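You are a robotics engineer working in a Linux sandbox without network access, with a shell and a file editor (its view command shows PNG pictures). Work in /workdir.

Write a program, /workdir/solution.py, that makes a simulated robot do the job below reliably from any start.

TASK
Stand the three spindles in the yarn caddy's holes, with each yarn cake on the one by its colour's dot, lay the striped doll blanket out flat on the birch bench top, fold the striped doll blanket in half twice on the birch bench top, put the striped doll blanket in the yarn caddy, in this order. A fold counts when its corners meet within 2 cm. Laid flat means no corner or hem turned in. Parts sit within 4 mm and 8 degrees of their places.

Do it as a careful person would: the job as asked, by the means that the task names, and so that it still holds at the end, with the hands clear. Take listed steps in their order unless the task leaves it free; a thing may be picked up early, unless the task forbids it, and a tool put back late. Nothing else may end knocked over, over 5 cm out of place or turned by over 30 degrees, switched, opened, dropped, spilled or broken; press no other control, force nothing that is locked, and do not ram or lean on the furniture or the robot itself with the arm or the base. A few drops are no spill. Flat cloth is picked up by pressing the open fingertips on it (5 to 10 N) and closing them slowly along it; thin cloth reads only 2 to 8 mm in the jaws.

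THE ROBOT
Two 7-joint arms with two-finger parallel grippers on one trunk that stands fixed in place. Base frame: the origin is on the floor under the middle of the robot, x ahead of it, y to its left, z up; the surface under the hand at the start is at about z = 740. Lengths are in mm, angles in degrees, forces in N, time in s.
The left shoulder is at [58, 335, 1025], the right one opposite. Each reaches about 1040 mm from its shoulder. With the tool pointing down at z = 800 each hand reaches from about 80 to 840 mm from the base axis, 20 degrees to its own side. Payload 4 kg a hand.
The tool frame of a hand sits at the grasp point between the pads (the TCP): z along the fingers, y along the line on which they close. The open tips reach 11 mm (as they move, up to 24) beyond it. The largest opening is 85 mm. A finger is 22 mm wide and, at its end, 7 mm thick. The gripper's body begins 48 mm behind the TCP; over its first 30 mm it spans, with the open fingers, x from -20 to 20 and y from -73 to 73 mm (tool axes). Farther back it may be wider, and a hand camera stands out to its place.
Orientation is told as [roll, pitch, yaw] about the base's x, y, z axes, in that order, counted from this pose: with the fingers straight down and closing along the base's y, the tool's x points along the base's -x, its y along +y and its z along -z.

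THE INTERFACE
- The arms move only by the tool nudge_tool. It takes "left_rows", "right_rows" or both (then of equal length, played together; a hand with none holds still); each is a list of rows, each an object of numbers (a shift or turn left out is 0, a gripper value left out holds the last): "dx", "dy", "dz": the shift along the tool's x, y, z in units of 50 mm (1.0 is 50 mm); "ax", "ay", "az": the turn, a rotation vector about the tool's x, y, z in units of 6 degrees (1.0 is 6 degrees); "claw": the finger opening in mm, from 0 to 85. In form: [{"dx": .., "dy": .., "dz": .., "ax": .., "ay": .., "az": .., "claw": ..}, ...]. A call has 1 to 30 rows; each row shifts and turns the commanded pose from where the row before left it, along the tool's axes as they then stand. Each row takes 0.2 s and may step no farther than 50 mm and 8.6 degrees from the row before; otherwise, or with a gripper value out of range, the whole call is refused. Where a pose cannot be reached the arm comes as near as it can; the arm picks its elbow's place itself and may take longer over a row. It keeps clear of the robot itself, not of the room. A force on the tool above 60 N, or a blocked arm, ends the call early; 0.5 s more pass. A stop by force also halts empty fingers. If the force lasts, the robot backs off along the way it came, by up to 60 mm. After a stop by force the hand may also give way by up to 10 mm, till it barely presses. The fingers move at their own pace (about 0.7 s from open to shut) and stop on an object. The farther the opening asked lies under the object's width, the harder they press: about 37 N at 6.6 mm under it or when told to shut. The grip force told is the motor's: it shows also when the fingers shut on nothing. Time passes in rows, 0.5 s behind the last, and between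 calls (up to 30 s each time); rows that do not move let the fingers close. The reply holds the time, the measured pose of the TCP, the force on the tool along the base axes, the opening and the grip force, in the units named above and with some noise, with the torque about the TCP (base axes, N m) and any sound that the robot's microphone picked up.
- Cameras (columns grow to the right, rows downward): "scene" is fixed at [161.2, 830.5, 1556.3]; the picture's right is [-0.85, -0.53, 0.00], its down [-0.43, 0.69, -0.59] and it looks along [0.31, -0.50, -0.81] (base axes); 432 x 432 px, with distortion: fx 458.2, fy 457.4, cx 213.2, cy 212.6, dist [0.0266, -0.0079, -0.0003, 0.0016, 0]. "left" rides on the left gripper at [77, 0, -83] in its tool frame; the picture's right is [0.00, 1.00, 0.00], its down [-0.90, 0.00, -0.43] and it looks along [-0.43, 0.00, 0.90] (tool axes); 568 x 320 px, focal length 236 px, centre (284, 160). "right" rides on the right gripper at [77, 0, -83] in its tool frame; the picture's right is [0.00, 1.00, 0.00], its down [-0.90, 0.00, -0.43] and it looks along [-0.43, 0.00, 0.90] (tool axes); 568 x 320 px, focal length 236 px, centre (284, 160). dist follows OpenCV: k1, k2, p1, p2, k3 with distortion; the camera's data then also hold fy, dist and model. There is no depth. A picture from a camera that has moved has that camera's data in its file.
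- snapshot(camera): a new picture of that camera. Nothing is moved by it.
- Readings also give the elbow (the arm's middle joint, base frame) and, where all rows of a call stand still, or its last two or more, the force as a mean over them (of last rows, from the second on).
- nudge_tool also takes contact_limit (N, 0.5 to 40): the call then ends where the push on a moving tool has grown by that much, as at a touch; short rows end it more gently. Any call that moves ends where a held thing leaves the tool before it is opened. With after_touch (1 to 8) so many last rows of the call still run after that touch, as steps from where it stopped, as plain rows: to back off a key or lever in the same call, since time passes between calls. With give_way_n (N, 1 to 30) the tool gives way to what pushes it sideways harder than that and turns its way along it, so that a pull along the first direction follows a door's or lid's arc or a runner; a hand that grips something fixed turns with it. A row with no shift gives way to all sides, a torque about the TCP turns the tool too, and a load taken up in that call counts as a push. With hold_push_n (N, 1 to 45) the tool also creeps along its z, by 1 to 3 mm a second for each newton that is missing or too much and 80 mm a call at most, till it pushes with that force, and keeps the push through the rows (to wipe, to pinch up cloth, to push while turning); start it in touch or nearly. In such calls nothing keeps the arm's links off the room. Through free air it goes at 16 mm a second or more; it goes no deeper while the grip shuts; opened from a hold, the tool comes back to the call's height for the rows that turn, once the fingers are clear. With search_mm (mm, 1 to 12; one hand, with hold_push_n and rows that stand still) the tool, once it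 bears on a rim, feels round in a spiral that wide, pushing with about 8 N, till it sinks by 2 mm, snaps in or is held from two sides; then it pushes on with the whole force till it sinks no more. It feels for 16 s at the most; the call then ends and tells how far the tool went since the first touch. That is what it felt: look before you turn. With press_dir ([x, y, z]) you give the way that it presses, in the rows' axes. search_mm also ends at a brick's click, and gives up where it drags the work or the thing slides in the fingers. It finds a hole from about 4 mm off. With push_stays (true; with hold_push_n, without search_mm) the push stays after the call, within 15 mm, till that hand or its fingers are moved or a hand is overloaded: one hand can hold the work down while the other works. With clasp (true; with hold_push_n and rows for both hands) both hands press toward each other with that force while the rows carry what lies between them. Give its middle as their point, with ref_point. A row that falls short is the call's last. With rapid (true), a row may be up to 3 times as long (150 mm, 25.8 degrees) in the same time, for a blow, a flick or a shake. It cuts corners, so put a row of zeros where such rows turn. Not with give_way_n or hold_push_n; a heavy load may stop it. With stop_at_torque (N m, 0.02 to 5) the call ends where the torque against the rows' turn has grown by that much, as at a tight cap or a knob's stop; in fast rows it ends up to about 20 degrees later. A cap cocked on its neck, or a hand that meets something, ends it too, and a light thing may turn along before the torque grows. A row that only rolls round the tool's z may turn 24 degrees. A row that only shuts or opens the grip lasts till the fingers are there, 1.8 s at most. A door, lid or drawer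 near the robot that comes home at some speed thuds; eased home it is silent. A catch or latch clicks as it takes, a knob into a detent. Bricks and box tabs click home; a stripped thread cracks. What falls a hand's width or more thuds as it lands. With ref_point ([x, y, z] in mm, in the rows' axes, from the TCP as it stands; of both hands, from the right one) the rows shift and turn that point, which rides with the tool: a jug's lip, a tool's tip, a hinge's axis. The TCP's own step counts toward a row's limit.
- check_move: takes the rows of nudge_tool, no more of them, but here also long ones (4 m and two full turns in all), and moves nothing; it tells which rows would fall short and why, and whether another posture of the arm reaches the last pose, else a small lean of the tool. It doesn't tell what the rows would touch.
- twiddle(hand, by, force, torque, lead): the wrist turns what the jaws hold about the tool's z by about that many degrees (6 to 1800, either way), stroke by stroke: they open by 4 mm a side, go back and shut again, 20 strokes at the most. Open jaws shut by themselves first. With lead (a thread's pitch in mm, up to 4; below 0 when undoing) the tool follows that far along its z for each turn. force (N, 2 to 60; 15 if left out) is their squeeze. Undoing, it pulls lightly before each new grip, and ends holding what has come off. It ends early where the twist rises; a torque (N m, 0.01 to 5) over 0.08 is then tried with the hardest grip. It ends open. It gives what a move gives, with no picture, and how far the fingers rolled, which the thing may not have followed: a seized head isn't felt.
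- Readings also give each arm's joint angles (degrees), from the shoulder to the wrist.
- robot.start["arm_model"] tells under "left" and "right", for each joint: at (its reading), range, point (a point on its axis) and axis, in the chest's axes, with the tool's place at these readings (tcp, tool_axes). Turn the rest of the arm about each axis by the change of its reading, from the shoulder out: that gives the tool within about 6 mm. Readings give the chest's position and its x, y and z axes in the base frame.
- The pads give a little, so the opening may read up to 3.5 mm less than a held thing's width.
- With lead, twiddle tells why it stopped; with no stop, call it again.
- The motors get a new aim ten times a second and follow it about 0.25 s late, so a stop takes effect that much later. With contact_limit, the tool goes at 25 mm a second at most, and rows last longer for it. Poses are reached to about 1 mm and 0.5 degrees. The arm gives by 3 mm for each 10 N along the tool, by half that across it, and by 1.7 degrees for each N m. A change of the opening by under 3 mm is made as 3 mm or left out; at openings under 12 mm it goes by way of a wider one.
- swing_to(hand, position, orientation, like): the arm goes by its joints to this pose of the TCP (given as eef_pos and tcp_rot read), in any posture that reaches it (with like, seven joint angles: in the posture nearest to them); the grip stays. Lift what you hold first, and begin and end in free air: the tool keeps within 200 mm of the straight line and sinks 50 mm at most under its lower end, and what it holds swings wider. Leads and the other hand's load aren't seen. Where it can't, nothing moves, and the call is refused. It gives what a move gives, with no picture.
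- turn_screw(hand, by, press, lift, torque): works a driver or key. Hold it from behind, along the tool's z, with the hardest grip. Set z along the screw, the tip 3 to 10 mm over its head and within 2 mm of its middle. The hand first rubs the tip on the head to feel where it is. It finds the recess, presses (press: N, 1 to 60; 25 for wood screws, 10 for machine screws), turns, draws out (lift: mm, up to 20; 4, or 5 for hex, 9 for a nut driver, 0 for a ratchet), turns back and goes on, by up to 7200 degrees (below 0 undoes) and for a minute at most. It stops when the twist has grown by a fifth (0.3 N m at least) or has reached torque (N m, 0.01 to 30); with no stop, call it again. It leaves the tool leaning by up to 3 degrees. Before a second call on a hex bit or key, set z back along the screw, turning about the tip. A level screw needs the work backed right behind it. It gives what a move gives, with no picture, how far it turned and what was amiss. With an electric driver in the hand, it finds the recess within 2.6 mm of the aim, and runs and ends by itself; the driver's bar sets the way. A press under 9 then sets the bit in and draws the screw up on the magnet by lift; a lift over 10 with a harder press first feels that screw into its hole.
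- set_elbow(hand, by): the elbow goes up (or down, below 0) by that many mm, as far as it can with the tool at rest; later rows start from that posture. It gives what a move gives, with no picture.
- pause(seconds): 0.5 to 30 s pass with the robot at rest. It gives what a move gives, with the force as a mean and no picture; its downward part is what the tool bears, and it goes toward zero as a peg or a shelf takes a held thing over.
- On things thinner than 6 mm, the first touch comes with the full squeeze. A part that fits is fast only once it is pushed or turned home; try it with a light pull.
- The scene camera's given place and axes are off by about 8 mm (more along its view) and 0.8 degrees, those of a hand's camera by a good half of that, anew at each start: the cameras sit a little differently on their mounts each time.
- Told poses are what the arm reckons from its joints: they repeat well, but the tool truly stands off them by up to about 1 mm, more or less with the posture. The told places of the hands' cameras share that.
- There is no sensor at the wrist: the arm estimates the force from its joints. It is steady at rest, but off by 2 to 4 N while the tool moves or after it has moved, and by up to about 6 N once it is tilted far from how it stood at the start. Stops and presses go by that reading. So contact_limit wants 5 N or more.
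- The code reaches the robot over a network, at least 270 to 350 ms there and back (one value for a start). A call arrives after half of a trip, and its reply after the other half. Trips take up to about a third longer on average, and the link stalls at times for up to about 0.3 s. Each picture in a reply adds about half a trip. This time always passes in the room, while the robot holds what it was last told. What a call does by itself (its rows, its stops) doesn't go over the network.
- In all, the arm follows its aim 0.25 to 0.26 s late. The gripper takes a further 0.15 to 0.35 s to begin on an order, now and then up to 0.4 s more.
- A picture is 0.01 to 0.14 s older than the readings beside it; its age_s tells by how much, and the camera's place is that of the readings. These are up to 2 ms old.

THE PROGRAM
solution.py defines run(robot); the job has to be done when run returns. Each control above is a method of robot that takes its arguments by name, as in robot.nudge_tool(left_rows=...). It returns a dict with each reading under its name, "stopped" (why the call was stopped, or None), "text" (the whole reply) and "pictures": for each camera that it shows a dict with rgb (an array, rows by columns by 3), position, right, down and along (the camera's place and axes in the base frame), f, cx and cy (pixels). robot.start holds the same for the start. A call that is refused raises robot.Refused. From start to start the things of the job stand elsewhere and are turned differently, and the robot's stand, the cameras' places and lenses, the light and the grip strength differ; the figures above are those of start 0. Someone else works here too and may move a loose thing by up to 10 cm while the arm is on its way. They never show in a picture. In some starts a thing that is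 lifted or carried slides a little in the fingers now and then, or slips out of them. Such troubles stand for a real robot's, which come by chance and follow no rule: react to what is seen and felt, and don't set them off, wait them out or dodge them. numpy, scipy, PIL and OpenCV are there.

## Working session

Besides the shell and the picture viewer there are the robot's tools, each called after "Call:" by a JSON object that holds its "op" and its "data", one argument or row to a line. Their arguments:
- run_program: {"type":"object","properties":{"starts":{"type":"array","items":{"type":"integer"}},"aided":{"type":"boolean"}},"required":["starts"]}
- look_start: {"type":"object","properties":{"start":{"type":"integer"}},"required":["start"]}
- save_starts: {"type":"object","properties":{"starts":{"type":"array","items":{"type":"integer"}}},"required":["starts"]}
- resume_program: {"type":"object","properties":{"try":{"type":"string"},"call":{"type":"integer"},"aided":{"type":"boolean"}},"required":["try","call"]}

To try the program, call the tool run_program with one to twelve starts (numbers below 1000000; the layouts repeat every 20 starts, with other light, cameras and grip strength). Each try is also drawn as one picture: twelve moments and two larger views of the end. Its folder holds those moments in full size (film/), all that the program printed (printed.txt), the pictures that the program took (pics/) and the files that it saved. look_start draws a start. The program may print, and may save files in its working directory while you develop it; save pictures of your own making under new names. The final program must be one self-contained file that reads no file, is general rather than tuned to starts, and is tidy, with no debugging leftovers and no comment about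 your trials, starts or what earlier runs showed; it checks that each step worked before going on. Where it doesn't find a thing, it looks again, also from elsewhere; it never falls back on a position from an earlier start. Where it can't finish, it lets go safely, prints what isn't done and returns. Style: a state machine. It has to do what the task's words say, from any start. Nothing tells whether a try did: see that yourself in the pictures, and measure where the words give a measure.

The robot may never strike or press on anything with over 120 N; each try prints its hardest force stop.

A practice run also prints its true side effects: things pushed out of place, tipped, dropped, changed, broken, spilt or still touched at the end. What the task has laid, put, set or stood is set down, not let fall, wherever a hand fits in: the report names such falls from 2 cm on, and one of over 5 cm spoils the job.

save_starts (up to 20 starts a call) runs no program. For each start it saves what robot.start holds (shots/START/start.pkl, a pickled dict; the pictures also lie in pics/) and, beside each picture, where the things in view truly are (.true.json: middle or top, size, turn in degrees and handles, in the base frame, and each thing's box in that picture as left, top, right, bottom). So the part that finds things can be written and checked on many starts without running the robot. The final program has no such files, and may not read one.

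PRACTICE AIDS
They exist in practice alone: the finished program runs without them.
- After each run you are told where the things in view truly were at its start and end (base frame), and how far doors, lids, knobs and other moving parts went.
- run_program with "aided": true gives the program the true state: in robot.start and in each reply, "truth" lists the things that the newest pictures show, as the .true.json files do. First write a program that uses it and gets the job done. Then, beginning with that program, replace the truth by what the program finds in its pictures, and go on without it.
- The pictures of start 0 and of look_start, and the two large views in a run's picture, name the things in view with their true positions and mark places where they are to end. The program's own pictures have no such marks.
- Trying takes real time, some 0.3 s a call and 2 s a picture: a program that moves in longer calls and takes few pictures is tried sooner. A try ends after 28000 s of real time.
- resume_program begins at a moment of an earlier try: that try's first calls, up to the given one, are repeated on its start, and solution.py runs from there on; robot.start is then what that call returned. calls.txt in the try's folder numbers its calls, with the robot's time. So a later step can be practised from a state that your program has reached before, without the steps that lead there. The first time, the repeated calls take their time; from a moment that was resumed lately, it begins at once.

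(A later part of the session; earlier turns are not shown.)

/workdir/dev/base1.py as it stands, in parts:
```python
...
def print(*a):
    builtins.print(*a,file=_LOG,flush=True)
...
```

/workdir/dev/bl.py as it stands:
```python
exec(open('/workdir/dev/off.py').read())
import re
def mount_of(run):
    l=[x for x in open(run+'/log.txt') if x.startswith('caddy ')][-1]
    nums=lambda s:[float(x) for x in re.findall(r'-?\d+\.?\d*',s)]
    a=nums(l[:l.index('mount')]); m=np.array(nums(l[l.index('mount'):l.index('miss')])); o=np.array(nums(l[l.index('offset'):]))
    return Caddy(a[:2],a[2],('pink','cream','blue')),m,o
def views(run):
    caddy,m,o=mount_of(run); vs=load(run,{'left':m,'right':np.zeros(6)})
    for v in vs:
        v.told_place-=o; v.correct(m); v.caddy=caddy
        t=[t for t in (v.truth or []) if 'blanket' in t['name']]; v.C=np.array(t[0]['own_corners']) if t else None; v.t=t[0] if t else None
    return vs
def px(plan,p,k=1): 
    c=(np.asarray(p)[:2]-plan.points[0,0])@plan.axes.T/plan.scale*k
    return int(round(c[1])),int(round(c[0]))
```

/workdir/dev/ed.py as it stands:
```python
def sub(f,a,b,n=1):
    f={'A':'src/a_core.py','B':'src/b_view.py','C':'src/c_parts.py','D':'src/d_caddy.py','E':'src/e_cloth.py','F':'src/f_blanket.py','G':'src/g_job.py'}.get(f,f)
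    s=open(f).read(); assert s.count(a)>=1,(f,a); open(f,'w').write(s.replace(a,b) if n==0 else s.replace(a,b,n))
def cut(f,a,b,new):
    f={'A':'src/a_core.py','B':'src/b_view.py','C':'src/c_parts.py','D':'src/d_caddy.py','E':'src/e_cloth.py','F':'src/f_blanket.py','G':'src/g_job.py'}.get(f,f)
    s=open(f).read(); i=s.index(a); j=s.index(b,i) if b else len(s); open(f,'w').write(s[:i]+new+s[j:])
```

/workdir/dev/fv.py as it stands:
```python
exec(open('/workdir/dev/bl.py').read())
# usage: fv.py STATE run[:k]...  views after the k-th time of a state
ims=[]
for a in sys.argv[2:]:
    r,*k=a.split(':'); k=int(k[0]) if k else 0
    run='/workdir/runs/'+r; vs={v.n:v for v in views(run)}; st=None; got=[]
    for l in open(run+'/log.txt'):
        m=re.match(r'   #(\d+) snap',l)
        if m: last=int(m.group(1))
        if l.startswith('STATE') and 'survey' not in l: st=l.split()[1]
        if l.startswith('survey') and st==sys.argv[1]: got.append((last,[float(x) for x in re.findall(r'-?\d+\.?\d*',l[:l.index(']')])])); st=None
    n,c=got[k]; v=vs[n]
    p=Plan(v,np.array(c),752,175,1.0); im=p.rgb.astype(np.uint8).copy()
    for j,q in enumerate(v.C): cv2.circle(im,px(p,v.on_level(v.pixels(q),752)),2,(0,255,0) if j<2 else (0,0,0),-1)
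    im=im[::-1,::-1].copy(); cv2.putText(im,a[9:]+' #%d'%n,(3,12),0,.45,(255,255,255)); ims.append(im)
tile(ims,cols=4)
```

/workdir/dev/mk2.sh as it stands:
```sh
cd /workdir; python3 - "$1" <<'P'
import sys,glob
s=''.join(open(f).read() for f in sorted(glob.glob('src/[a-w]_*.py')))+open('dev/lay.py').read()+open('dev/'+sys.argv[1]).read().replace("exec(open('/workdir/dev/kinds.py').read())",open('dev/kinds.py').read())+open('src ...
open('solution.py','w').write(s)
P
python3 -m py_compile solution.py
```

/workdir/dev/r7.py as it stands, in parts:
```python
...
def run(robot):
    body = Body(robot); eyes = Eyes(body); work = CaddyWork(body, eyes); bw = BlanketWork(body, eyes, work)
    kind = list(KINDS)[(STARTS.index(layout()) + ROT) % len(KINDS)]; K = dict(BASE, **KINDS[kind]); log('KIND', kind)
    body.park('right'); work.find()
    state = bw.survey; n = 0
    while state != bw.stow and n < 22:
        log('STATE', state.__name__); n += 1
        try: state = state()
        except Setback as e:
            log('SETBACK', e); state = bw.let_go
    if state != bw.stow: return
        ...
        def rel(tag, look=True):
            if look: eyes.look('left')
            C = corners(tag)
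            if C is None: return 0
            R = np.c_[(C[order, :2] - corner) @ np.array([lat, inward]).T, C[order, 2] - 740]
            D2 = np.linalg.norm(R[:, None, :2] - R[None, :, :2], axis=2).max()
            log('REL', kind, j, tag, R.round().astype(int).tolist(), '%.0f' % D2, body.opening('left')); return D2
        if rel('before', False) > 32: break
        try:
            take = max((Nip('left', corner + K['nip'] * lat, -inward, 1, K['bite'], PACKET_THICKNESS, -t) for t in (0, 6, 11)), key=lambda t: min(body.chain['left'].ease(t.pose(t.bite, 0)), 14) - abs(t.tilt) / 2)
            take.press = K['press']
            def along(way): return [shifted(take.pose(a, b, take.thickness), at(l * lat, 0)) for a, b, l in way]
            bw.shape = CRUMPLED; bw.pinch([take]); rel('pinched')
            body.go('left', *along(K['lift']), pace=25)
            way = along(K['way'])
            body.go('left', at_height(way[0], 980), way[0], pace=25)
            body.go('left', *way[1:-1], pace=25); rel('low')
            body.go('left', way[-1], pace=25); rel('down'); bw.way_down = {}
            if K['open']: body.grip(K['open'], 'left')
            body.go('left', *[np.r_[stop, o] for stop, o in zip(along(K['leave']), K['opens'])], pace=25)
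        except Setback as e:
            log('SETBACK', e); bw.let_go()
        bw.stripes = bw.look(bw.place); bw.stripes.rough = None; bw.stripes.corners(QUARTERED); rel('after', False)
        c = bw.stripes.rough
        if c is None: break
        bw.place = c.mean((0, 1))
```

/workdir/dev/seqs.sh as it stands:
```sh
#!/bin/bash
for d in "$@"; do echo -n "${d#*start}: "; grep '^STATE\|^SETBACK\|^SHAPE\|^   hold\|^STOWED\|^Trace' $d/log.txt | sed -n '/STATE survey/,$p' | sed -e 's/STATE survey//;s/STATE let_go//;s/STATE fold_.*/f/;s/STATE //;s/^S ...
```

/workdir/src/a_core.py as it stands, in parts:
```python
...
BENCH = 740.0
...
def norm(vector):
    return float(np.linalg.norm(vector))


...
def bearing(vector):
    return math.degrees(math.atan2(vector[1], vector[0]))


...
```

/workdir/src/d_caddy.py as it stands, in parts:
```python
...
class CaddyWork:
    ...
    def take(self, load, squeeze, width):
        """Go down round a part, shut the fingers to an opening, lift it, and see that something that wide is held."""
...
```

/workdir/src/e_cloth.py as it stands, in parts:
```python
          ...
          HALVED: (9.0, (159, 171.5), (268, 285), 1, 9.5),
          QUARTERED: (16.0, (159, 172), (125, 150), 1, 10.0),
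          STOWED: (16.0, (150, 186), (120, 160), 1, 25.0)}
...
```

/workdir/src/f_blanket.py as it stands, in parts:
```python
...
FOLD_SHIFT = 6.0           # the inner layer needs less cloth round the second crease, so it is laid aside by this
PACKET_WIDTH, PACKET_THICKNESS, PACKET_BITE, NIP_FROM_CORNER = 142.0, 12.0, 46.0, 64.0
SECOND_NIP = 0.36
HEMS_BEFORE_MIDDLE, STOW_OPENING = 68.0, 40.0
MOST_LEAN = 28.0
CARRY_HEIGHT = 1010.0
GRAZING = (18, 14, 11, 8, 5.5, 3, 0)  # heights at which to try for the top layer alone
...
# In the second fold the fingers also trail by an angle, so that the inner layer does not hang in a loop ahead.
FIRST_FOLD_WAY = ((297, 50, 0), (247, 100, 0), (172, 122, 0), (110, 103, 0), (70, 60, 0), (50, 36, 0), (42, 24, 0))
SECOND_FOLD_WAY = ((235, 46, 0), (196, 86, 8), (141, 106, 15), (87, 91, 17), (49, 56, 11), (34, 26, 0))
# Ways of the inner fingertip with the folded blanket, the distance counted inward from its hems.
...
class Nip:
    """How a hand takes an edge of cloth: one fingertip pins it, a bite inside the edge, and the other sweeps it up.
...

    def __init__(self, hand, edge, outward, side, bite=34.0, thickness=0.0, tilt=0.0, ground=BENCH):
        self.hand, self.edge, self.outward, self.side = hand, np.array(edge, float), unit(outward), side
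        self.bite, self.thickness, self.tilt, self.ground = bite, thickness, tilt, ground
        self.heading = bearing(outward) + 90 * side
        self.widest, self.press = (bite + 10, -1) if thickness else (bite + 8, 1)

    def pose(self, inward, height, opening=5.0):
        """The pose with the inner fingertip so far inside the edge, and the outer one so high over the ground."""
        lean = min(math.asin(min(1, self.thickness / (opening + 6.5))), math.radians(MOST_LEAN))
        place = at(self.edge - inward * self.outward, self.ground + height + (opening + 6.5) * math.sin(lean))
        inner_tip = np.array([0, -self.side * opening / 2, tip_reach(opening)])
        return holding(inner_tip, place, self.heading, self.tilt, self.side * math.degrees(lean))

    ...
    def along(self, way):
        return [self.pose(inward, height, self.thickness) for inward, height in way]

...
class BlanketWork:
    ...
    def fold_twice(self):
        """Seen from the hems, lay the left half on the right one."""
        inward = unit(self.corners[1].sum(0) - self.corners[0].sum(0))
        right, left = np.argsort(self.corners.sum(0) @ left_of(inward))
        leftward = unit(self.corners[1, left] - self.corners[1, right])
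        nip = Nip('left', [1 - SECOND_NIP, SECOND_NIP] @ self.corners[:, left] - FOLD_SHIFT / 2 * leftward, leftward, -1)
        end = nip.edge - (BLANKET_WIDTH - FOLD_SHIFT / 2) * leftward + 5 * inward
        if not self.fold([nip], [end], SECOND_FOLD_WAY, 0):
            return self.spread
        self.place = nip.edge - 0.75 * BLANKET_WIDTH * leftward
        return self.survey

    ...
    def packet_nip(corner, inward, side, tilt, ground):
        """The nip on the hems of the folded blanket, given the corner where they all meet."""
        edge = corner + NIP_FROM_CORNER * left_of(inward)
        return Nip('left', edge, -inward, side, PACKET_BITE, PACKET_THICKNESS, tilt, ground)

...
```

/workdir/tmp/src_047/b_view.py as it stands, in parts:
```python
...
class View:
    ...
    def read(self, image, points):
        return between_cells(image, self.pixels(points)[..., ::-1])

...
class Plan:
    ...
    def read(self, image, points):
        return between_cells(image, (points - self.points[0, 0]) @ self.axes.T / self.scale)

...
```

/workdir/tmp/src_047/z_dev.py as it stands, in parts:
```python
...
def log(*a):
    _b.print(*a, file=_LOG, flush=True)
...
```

```bash
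cd /workdir; cat > dev/rl.py <<'E'
import sys,re,json,os,numpy as np
tags=os.environ.get('T','before after').split(); out=[]
for d in sys.argv[1:]:
    s=''; kind=''
    for l in open(d+'/log.txt'):
        m=re.match(r'REL (\S+) (\d) (\w+) (\[\[.*\]\]) (\d+) ([\d.]+)',l)
        if not m: continue
        kind,j,tag=m.group(1),int(m.group(2)),m.group(3); R=np.array(json.loads(m.group(4)))
        if tag=='pinched': o=m.group(6)
        if tag not in tags or (tag=='before' and j): continue
        R[:,:2]-=R[1:3,:2].mean(0).round().astype(int)
        s+='\n   %d %-7s'%(j,tag)+' '.join('(%3d %3d %2d)'%tuple(r) for r in R)+' D'+m.group(5)+(' o'+o if tag=='after' else '')
    if s: out.append(kind+' '+d[14:]+s)
print('\n'.join(sorted(out)))
E
python3 dev/rl.py runs/050*; for d in runs/050*; do dev/seqs.sh $d; done | cut -c1-200; python3 dev/f1c.py runs/050* | cut -c1-80
```

```text
S0 260
   0 before (  3  -2  3) (  3  -3  9) ( -2   4 13) ( 13  -6 18) D18
   0 after  (  4   2  3) (  3  -1  8) ( -2   1 12) ( 16 -12 11) D22 o11.5
   1 after  ( 13  -1  3) (  2  -1  7) ( -2   0 12) ( 16 -14  8) D22 o10.5
   2 after  (  7   0  3) (  0   3  7) ( -1  -3  9) ( 16 -19  3) D27 o12.0
   3 after  (  4  41  3) (  0   0  3) (  1   1  8) ( 20 -12  3) D55 o9.5
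S0 268
   0 before (  5  -2  3) (  0  -1  8) (  0   1 14) ( 11   0 19) D11
   0 after  (  5   6  3) ( -1   0  8) (  0   0 13) ( 10  -1 18) D11 o14.8
   1 after  (  1  15  3) (  0   0  3) (  0   0  8) ( 11   1 15) D16 o14.4
   2 after  (  4  15  3) (  1   0  3) (  0  -1  8) ( 12  -2 14) D19 o14.0
   3 after  ( 13  23  2) (  0   1  3) ( -1  -1  8) ( 12  -4 12) D28 o12.1
S1 265
   0 before (  3  -3  3) (  1  -1  8) ( -1   1 16) ( 12  -1 20) D13
   0 after  ( 16  -5  3) (  2   0 16) ( -2   1 24) ( 14  -1 34) D19 o11.7
   1 after  ( 29  -5  3) (  3  -2 23) ( -2   3 30) ( 17   1 42) D32 o10.8
   2 after  ( 36  -4  3) (  4  -3 10) ( -3   4 19) ( 14   1 35) D39 o11.1
S1 271
   0 before (  4  -5  3) (  2  -4 10) ( -2   4 13) ( 10  -3 20) D13
   0 after  ( 24 -14 10) (  2  -1  8) ( -1   1 13) ( 12  -9 27) D30 o11.7
   1 after  ( 30  -5  8) (  3  -1 10) ( -2   1 16) ( 12  -7 31) D32 o10.4
S2 266
   0 before ( 11  -1  3) (  8  -3  9) ( -8   3  8) (  3  -4 18) D19
   0 after  ( 17   8  3) (  8  -1 17) ( -8   1 14) (  4  -8 27) D25 o14.7
   1 after  (  2   5  3) (  8  -2  7) ( -9   3  6) (  7 -11 12) D21 o11.2
   2 after  (  5   4  3) (  8  -3  7) ( -8   3  9) ( 10 -11 12) D22 o11.5
   3 after  (  2   1  3) (  6  -4  6) ( -6   4  7) ( 10 -12 11) D23 o13.6
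S3 263
   0 before (  3  -5  3) (  0  -2  9) ( -1   2 14) (  8  -1 18) D9
   0 after  (  8   3  3) ( -1   1  7) (  1   0 12) (  9  -5 18) D12 o11.5
   1 after  (  8   7  3) ( -2   2  7) (  1  -2 12) (  9  -7 15) D14 o11.5
   2 after  (  6  10  3) ( -1   2  7) (  1  -2 11) ( 14 -13  9) D25 o14.4
   3 after  (  1  37  3) ( -1   3  3) (  1  -3  6) ( 19 -12  4) D52 o10.8
S3 277
   0 before (  2  -2  3) (  1  -2  9) (  0   3 14) ( 13   0 19) D13
   0 after  (  1   8  9) (  0   1 13) (  0  -1 18) ( 13  -1 26) D15 o15.2
   1 after  (  7   0  5) (  0  -1 11) ( -1   1 16) ( 11   2 22) D12 o15.2
   2 after  (  3  10  3) (  0   2  4) (  0  -2  9) ( 12  -2 17) D16 o14.8
   3 after  ( -1  18  3) ( -2   3  4) (  2  -3  5) ( 14  -4 12) D26 o15.5
260:  h159 S1 f S2 f S3 
261:  h157 h193 S1 f S2 f h0 h0 h199 h193 h191 S1 f S2 f 
262:  h159 h195 S1 f S2 f h0 h0 h140 h178 h203 S1 f S2 f 
263:  h158 h185 S1 f S2 f S3 
264:  h157 S1 f S2 f h0 h150 h191 S1 f S2 f h0 h0 h0 
265:  h157 S1 f S2 f h0 h0 h0 h0 h140 S1 f S2 f S3 
266:  h157 S1 f S2 f S3 
267:  h157 S1 f S2 f h0 h195 h196 h200 h198 h194 S1 f S2 f 
268:  h156 S1 f S2 f S3 
271:  h158 S1 f S2 f S3 
273:  h160 S1 f h201 S1 f S2 f h0 h0 h174 S1 f S2 f h0 
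277:  h158 S1 f S2 f h189 h166 h197 S1 f S2 f S3 
S0 260 over   -1   -7 side   0  -1 mv  -2   0 across 165 169 168  D  7 
S0 264 over   -6   -2 side  -4  -6 mv  -4  -2 across 164 168 166  D  7 
S0 264 over   -2   -4 side   0  -2 mv  -3  -1 across 166 167 166  D  4 
S0 268 over   -2   -0 side  -5  -7 mv   2  -2 across 162 165 162  D  7 
S1 261 over  -11   -9 side   3  -2 mv  -4  -0 across 171 168 171  D 11 
S1 261 over   -4    1 side  -5  -7 mv  -2  -5 across 168 167 166  D  7 
S1 265 over   -6   -8 side  -4  -5 mv  -3  -2 across 167 168 166  D 10 
S1 265 over   -3    1 side  -3  -3 mv  -3   0 across 166 169 170  D  4 
S1 271 over   -3   -3 side  -2  -7 mv  -2  -3 across 164 167 165  D  8 
S2 262 over   -5    4 side  -6  -9 mv  -3  -4 across 167 169 169  D  9 
S2 262 over   -3    2 side  -4  -8 mv  -4  -2 across 165 171 170  D  8 
S2 266 over   -0   -4 side  -1  -2 mv   2   0 across 162 165 163  D  4 
S2 273 over   -5    5 side  -7  -8 mv  -4  -4 across 166 171 171  D  9 
S2 273 over   -4    5 side  -3 -18 mv   0  -2 across 167 170 170  D 18 
S2 273 over   -3    5 side  -8 -10 mv  -1  -3 across 166 172 172  D 11 
S3 263 over   -6   -1 side  -3  -7 mv  -1  -4 across 165 166 165  D  7 
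S3 267 over   -8   -1 side  -6  -8 mv   0  -4 across 166 165 166  D 10 
S3 267 over   -4    4 side  -6  -7 mv  -3  -6 across 165 167 167  D  8 
S3 277 over   -5  -16 side   1  -3 mv  -3   1 across 167 170 170  D 16 
S3 277 over   -0   -1 side  -2  -3 mv  -4  -6 across 165 168 165  D  3 
```

```bash
cd /workdir && cat > dev/f2.py <<'E'
import sys,re,json,numpy as np
def C(l): return np.array(json.loads(l[l.index('[['):l.index(']]')+2]),float)
for d in sys.argv[1:]:
    L=open(d+'/log.txt').read().split('\n'); st=None; last=None; kind=''
    for i,l in enumerate(L):
        if l.startswith('CLOTH') and '[[' in l: last=C(l)
        if l.startswith('KIND'): kind=l[5:]
        if l.startswith('STATE fold_once'):
            o=np.argsort(last[:,0]); n,f=(p[np.argsort(last[p,1])] for p in (o[:2],o[2:])); order=[n[0],f[0],f[1],n[1]]
        if l.startswith('STATE fold_twice'): st=1; B=last[order]; u=B[3,:2]-B[0,:2]; u/=np.linalg.norm(u); v=np.array([u[1],-u[0]]); tr=''; op=''
        elif l.startswith('STATE spread') or l.startswith('SETBACK'): st=None
        elif st and l.startswith('   trail'): tr=l.split()[1]
        elif st and l.startswith('   pinch'): op=l.split()[-1][:-2]
        elif st and l.startswith('   shape 3'):
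            nums=[float(x) for x in re.findall(r'[\d.]+',l[10:])]; A=last[order]
            R=np.c_[(A[:,:2]-A[0,:2])@np.array([u,v]).T,A[:,2]-740]; D=np.linalg.norm(R[:,None,:2]-R[None,:,:2],axis=2).max()
            print(kind,d[14:],' '.join('(%3d %3d %2d)'%tuple(r) for r in R[1:].round()),'D%2.0f'%D,'ac %.0f %.0f %.0f al %.0f %.0f %.0f'%tuple(nums[:6]),'cut %.0f f%.1f b%d'%(max(nums[6:10]),nums[10],nums[11] if len(nums)>11 else 0),'t'+tr,'o'+op,'OK' if L[i+1].startswith('SHAPE') else 'rej'); st=None
E
python3 dev/f2.py runs/050* runs/048*
```

```text
S0 260 (  0  -1  9) ( -6   6 13) ( 10  -4 18) D18 ac 168 170 170 al 146 134 143 cut 10 f0.8 b34 t1 o8.5 OK
S1 261 ( -5   4  8) ( -4   7 13) (  8   5 19) D13 ac 172 169 169 al 143 138 140 cut 8 f0.8 b0 t1 o9.5 rej
S3 263 ( -3   3  9) ( -4   7 14) (  5   4 18) D 9 ac 172 171 171 al 141 135 139 cut 6 f0.8 b0 t1 o10.1 OK
S0 264 ( -1   1 10) (-12  11 12) (  3   1 18) D18 ac 170 171 171 al 147 134 144 cut 11 f0.8 b1 t1 o8.3 rej
S0 264 ( -4   4 13) ( -8  10 15) (  5   2 21) D15 ac 168 171 172 al 145 133 143 cut 8 f0.8 b38 t1 o7.7 rej
S1 265 ( -3   5  9) ( -7  11 12) (  7   3 18) D16 ac 169 172 174 al 144 134 144 cut 9 f0.8 b43 t1 o7.5 rej
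S1 265 ( -3   3  8) ( -4   4 16) (  9   2 20) D13 ac 169 170 168 al 142 138 140 cut 5 f0.8 b0 t1 o8.7 OK
S2 266 ( -2  -2  9) (-19   5  8) ( -7  -3 18) D19 ac 165 170 167 al 144 137 142 cut 8 f0.9 b0 t1 o9.9 OK
S3 267 ( -7   6  9) ( -9  14 13) (  0   9 19) D17 ac 171 171 175 al 144 132 143 cut 8 f0.8 b0 t1 o9.6 rej
S0 268 ( -5   1  8) ( -5   3 14) (  6   2 19) D11 ac 168 166 165 al 139 133 137 cut 4 f0.8 b0 t1 o10.5 OK
S1 271 ( -2   1 10) ( -5   9 13) (  6   3 20) D13 ac 168 168 169 al 143 133 141 cut 6 f0.8 b2 t1 o9.6 OK
S2 273 ( -7   3  9) ( -6   6 14) (  3   8 19) D11 ac 170 172 174 al 144 137 146 cut 6 f0.8 b0 t1 o7.5 rej
S3 277 ( -1   0  9) ( -2   5 14) ( 11   2 19) D13 ac 169 167 166 al 141 137 138 cut 8 f0.8 b0 t1 o8.5 OK
0.5 0 64/46 240 ( -3   3  8) ( -6   7 13) (  3  13 20) D13 ac 168 166 169 al 143 136 144 cut 6 f0.8 b0 t o8.3 OK
0.5 22 48/46 241 (  1   1 13) (  6  -6 12) ( 16  -7 19) D17 ac 169 168 172 al 140 133 141 cut 7 f0.8 b0 t o8.2 OK
0.36 0 48/38 242 ( -4  -3  8) ( -6   0 13) (  8  -4 18) D15 ac 166 167 169 al 142 132 142 cut 4 f0.8 b0 t o7.6 OK
0.5 0 34/44 243 ( -2  -4  9) ( -4   7 13) (  8  14 19) D21 ac 172 166 174 al 140 138 149 cut 8 f0.8 b0 t o9.4 OK
0.5 22 64/46 244 ( -2 -24  4) ( -3 -22 10) ( 11  -8 20) D24 ac 172 127 179 al 141 139 147 cut 10 f0.8 b8 t o6.5 rej
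0.36 0 48/46 245 ( -2  -1  9) ( -4   3 13) (  7   6 19) D11 ac 169 166 170 al 145 136 146 cut 9 f0.7 b0 t o8.0 OK
0.5 22 34/44 247 ( -3   2  7) ( -5  -4 11) (  9   0 19) D15 ac 168 166 171 al 143 129 143 cut 3 f0.8 b0 t o7.6 OK
0.36 0 64/46 248 (  0   2 13) ( -3   1 20) (  9   0 22) D12 ac 170 169 173 al 141 135 143 cut 7 f0.7 b0 t o9.3 OK
0.5 0 48/46 251 ( -3   0 10) ( -6   6 14) ( 10   2 18) D16 ac 167 167 170 al 143 132 145 cut 5 f0.8 b0 t o8.4 OK
0.5 22 48/38 253 ( -6   3 15) (  9  33 13) ( 11   0 22) D34 ac 163 166 168 al 142 132 143 cut 4 f0.8 b0 t o7.2 OK
0.36 0 34/44 257 ( -3  -1  8) ( -6   0 13) (  6   1 20) D12 ac 164 167 169 al 144 136 144 cut 4 f0.8 b0 t o7.6 OK
```

```bash
cd /workdir && T="pinched low down after" python3 dev/rl.py runs/050_start26[5083] runs/050_start27[17] | grep -v '^   [123] '; for s in 265 271 260 268 263 277; do grep -B3 -m1 'CLOTH pinched' runs/050_start$s/log.txt | head -1 | cut -c1-110; done; python3 dev/fv.py fold_twice 050_start262:0 050_start267:0 050_start273:0 050_start277:0 050_start264:0 050_start265:0 050_start260:0 050_start268:0
```

```text
S0 260
   0 pinched( 11  -7  3) (  2  -1 26) ( -1   2 33) ( 12  11 49) D18
   0 low    ( 13  -7 22) (  2  -1 47) ( -2   2 50) ( 14   4 70) D17
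   0 down   (  7   0  3) (  1  -1 26) ( -2   1 31) ( 14   8 54) D17
   0 after  (  4   2  3) (  3  -1  8) ( -2   1 12) ( 16 -12 11) D22 o11.5
S0 268
   0 pinched(  9  -1  3) (  0  -2  9) (  0   2 19) (  2  16 39) D18
   0 low    (  7   5 16) (  3  -3 25) ( -3   2 42) (  3  10 59) D13
   0 down   (  3   6  3) ( -1   0  6) (  0   0 21) (  2  14 46) D14
   0 after  (  5   6  3) ( -1   0  8) (  0   0 13) ( 10  -1 18) D11 o14.8
S1 265
   0 pinched(  3  28  3) (  0   1  3) ( -1   0 15) (  5  13 45) D29
   0 low    ( 15  -3 24) (  4  -1 20) ( -4   0 36) (  0  19 70) D27
   0 down   ( 18  -1 15) (  4  -1 15) ( -4   0 30) ( -1  24 55) D31
   0 after  ( 16  -5  3) (  2   0 16) ( -2   1 24) ( 14  -1 34) D19 o11.7
S1 271
   0 pinched( 14  -7  3) (  1  -2 24) ( -1   2 29) ( 11   7 45) D17
   0 low    ( 28 -15 33) (  1  -1 47) ( -1   1 52) ( 14   2 69) D34
   0 down   ( 35  -4 25) (  1   0 25) (  0   1 30) (  8  16 55) D35
   0 after  ( 24 -14 10) (  2  -1  8) ( -1   1 13) ( 12  -9 27) D30 o11.7
S3 263
   0 pinched( 12  -7  3) ( -1  -1 22) (  1   2 28) (  3  15 39) D24
   0 low    (  9   1  3) ( -3   1 22) (  3   0 32) (  6  16 51) D18
   0 down   (  7   0  3) ( -4   0 21) (  3  -1 31) (  6  14 50) D18
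   0 after  (  8   3  3) ( -1   1  7) (  1   0 12) (  9  -5 18) D12 o11.5
S3 277
   0 pinched(  5  -2  3) (  1  -3 12) ( -1   3 17) (  4  15 42) D18
   0 low    ( -1   5 10) ( -1   0 17) (  1   1 23) (  6  14 50) D16
   0 down   ( -2   4 10) ( -1  -1 17) (  0   1 23) (  4  16 50) D18
   0 after  (  1   8  9) (  0   1 13) (  0  -1 18) ( 13  -1 26) D15 o15.2
   #163 nudge l [375.7 -55.9 770.9 -77.2   0.3  28.3] F [-3.4  1.1 10.6] o 11.7 29 q [ 78  46  16 106  36  28 
   #58 nudge l [365.1 -25.8 768.1 -91.7   0.2  27.8] F [-2.5 -1.2  8.7] o 11.7 24 q [ 86  45  30 120  32   8  
   #57 nudge l [367.1  49.9 767.2 -94.7  -6.1  28.2] F [-5.4 -0.1 11.2] o 11.5 26 q [ 85  44  32 128  63   6 -
   #61 nudge l [374.9 -31.5 768.4 -89.8   0.1  28.4] F [-4.2  0.7 10. ] o 14.8 19 q [ 75  43  15 117  61  18 -
   #74 nudge l [373.8 -33.6 767.7 -86.4  -0.   28.2] F [-5.2 -0.3  7.7] o 11.5 24 q [ 77  44  17 115  51  19 -
   #130 nudge l [375.3  50.9 768.3 -90.8  -5.8  28.4] F [-6.   1.6 13.9] o 15.2 21 q [ 89  46  40 126  -2   6 
```

View /workdir/tmp/m.png

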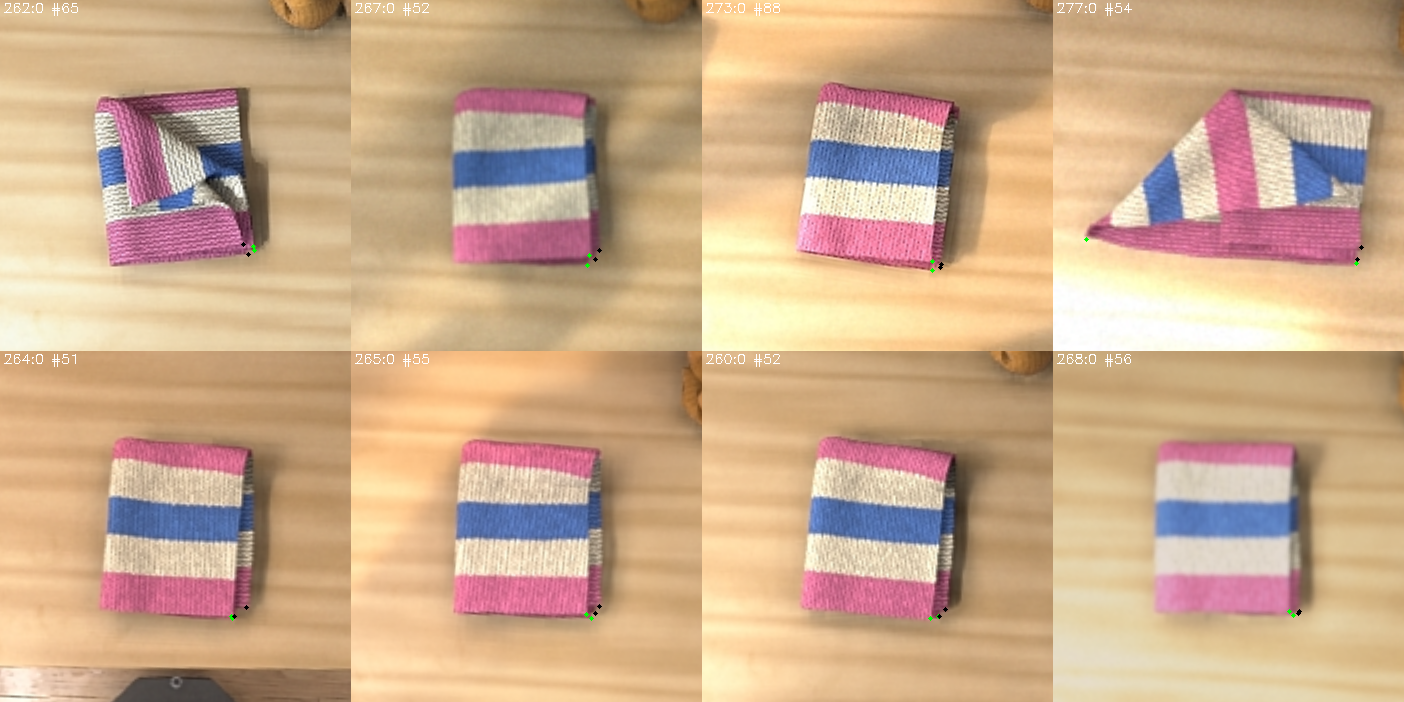

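```bash
cd /workdir && python3 - <<'E'
exec(open('dev/ed.py').read())
sub('F','SECOND_NIP = 0.36','SECOND_NIP = 0.42')
sub('F',"* leftward + 5 * inward\n","* leftward + 2 * inward\n")
sub('F','(50, 36, 0), (42, 24, 0))','(48, 36, 0), (40, 24, 0))')
sub('F','(49, 56, 11), (34, 26, 0))','(47, 56, 11), (31, 26, 0))')
sub('E',"QUARTERED: (16.0, (159, 172), (125, 150), 1, 10.0)","QUARTERED: (16.0, (159, 174), (125, 150), 1, 11.0)")
sub('F',"""bite=34.0, thickness=0.0, tilt=0.0, ground=BENCH):""","""layers=1, tilt=0.0, ground=BENCH):""")
sub('F',"""        self.bite, self.thickness, self.tilt, self.ground = bite, thickness, tilt, ground
        self.heading = bearing(outward) + 90 * side
        self.widest, self.press = (bite + 10, -1) if thickness else (bite + 8, 1)
""","""        self.tilt, self.ground = tilt, ground
        self.heading = bearing(outward) + 90 * side
        self.bite, self.widest, self.press, self.thickness, self.most_lean = NIPS[layers]
""")
sub('F',"math.radians(MOST_LEAN))","math.radians(self.most_lean))")
sub('F',"MOST_LEAN = 28.0\n","""# By the layers to be taken: the bite, the opening to begin with, the height aimed at with the outer fingertip,
# how much higher the inner one stands, and the hand's greatest lean.
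NIPS = {1: (34, 42, 1, 0, 0), 2: (34, 42, -2.5, 5, 12), 4: (46, 56, -4, 16, 28)}
""")
sub('F',"leftward, leftward, -1)","leftward, leftward, -1, 2)")
sub('F',"return Nip('left', edge, -inward, side, PACKET_BITE, PACKET_THICKNESS, tilt, ground)","return Nip('left', edge, -inward, side, 4, tilt, ground)")
sub('F',"self.pose(inward, height, self.thickness) for","self.pose(inward, height, PACKET_THICKNESS) for")
sub('F',"PACKET_WIDTH, PACKET_THICKNESS, PACKET_BITE, NIP_FROM_CORNER = 142.0, 12.0, 46.0, 64.0","PACKET_WIDTH, PACKET_THICKNESS, NIP_FROM_CORNER = 142.0, 12.0, 64.0")
s=open('dev/r7.py').read()
s=s.replace("1, K['bite'], PACKET_THICKNESS, -t)","1, 4, -t)").replace("            take.press = K['press']\n","").replace("take.pose(a, b, take.thickness)","take.pose(a + take.bite - 46, b, 12)").replace("log('KIND', kind)","log('KIND', kind); NIPS[4] = K['grip']")
s=s.replace("; rel('down')","").replace("n < 22","n < 18")
open('dev/r7.py','w').write(s)
E
cat > dev/kinds.py <<'E'
ROT, REPEATS = 0, 4
BASE = dict(nip=64, grip=(46, 56, -4, 16, 28), lift=((51, 45, 0), (86, 105, 0), (155, 180, 0)), way=((124, 165, 0), (114, 119, 0), (50, 45, 0), (20, 26, 0), (35, 4, 0)),
            open=40, leave=((5, 29, 0), (5, 110, 0)), opens=(50, 50))
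KINDS = dict(P1={},
             P2=dict(grip=(46, 56, -2.5, 18, 28)),
             P3=dict(grip=(46, 56, -4, 19, 38)))
E
grep -n 'contact_limit=10 if' -B2 -A4 src/f_blanket.py; sh dev/mk2.sh r7.py
```

```text
143-        for height in heights:
144-            if body.move({nip.hand: [nip.ready(nip.press + height)] for nip in nips}, pace=5,
145:                         contact_limit=10 if height else 22):
146-                for nip in nips:
147-                    nip.ground += max(0, body.aim[nip.hand][2] - nip.ready(2 + height)[2])
148-            self.way_down.update({nip.hand: [body.aim[nip.hand]] for nip in nips})
149-            body.go_both({nip.hand: nip.closing(height) for nip in nips})
```

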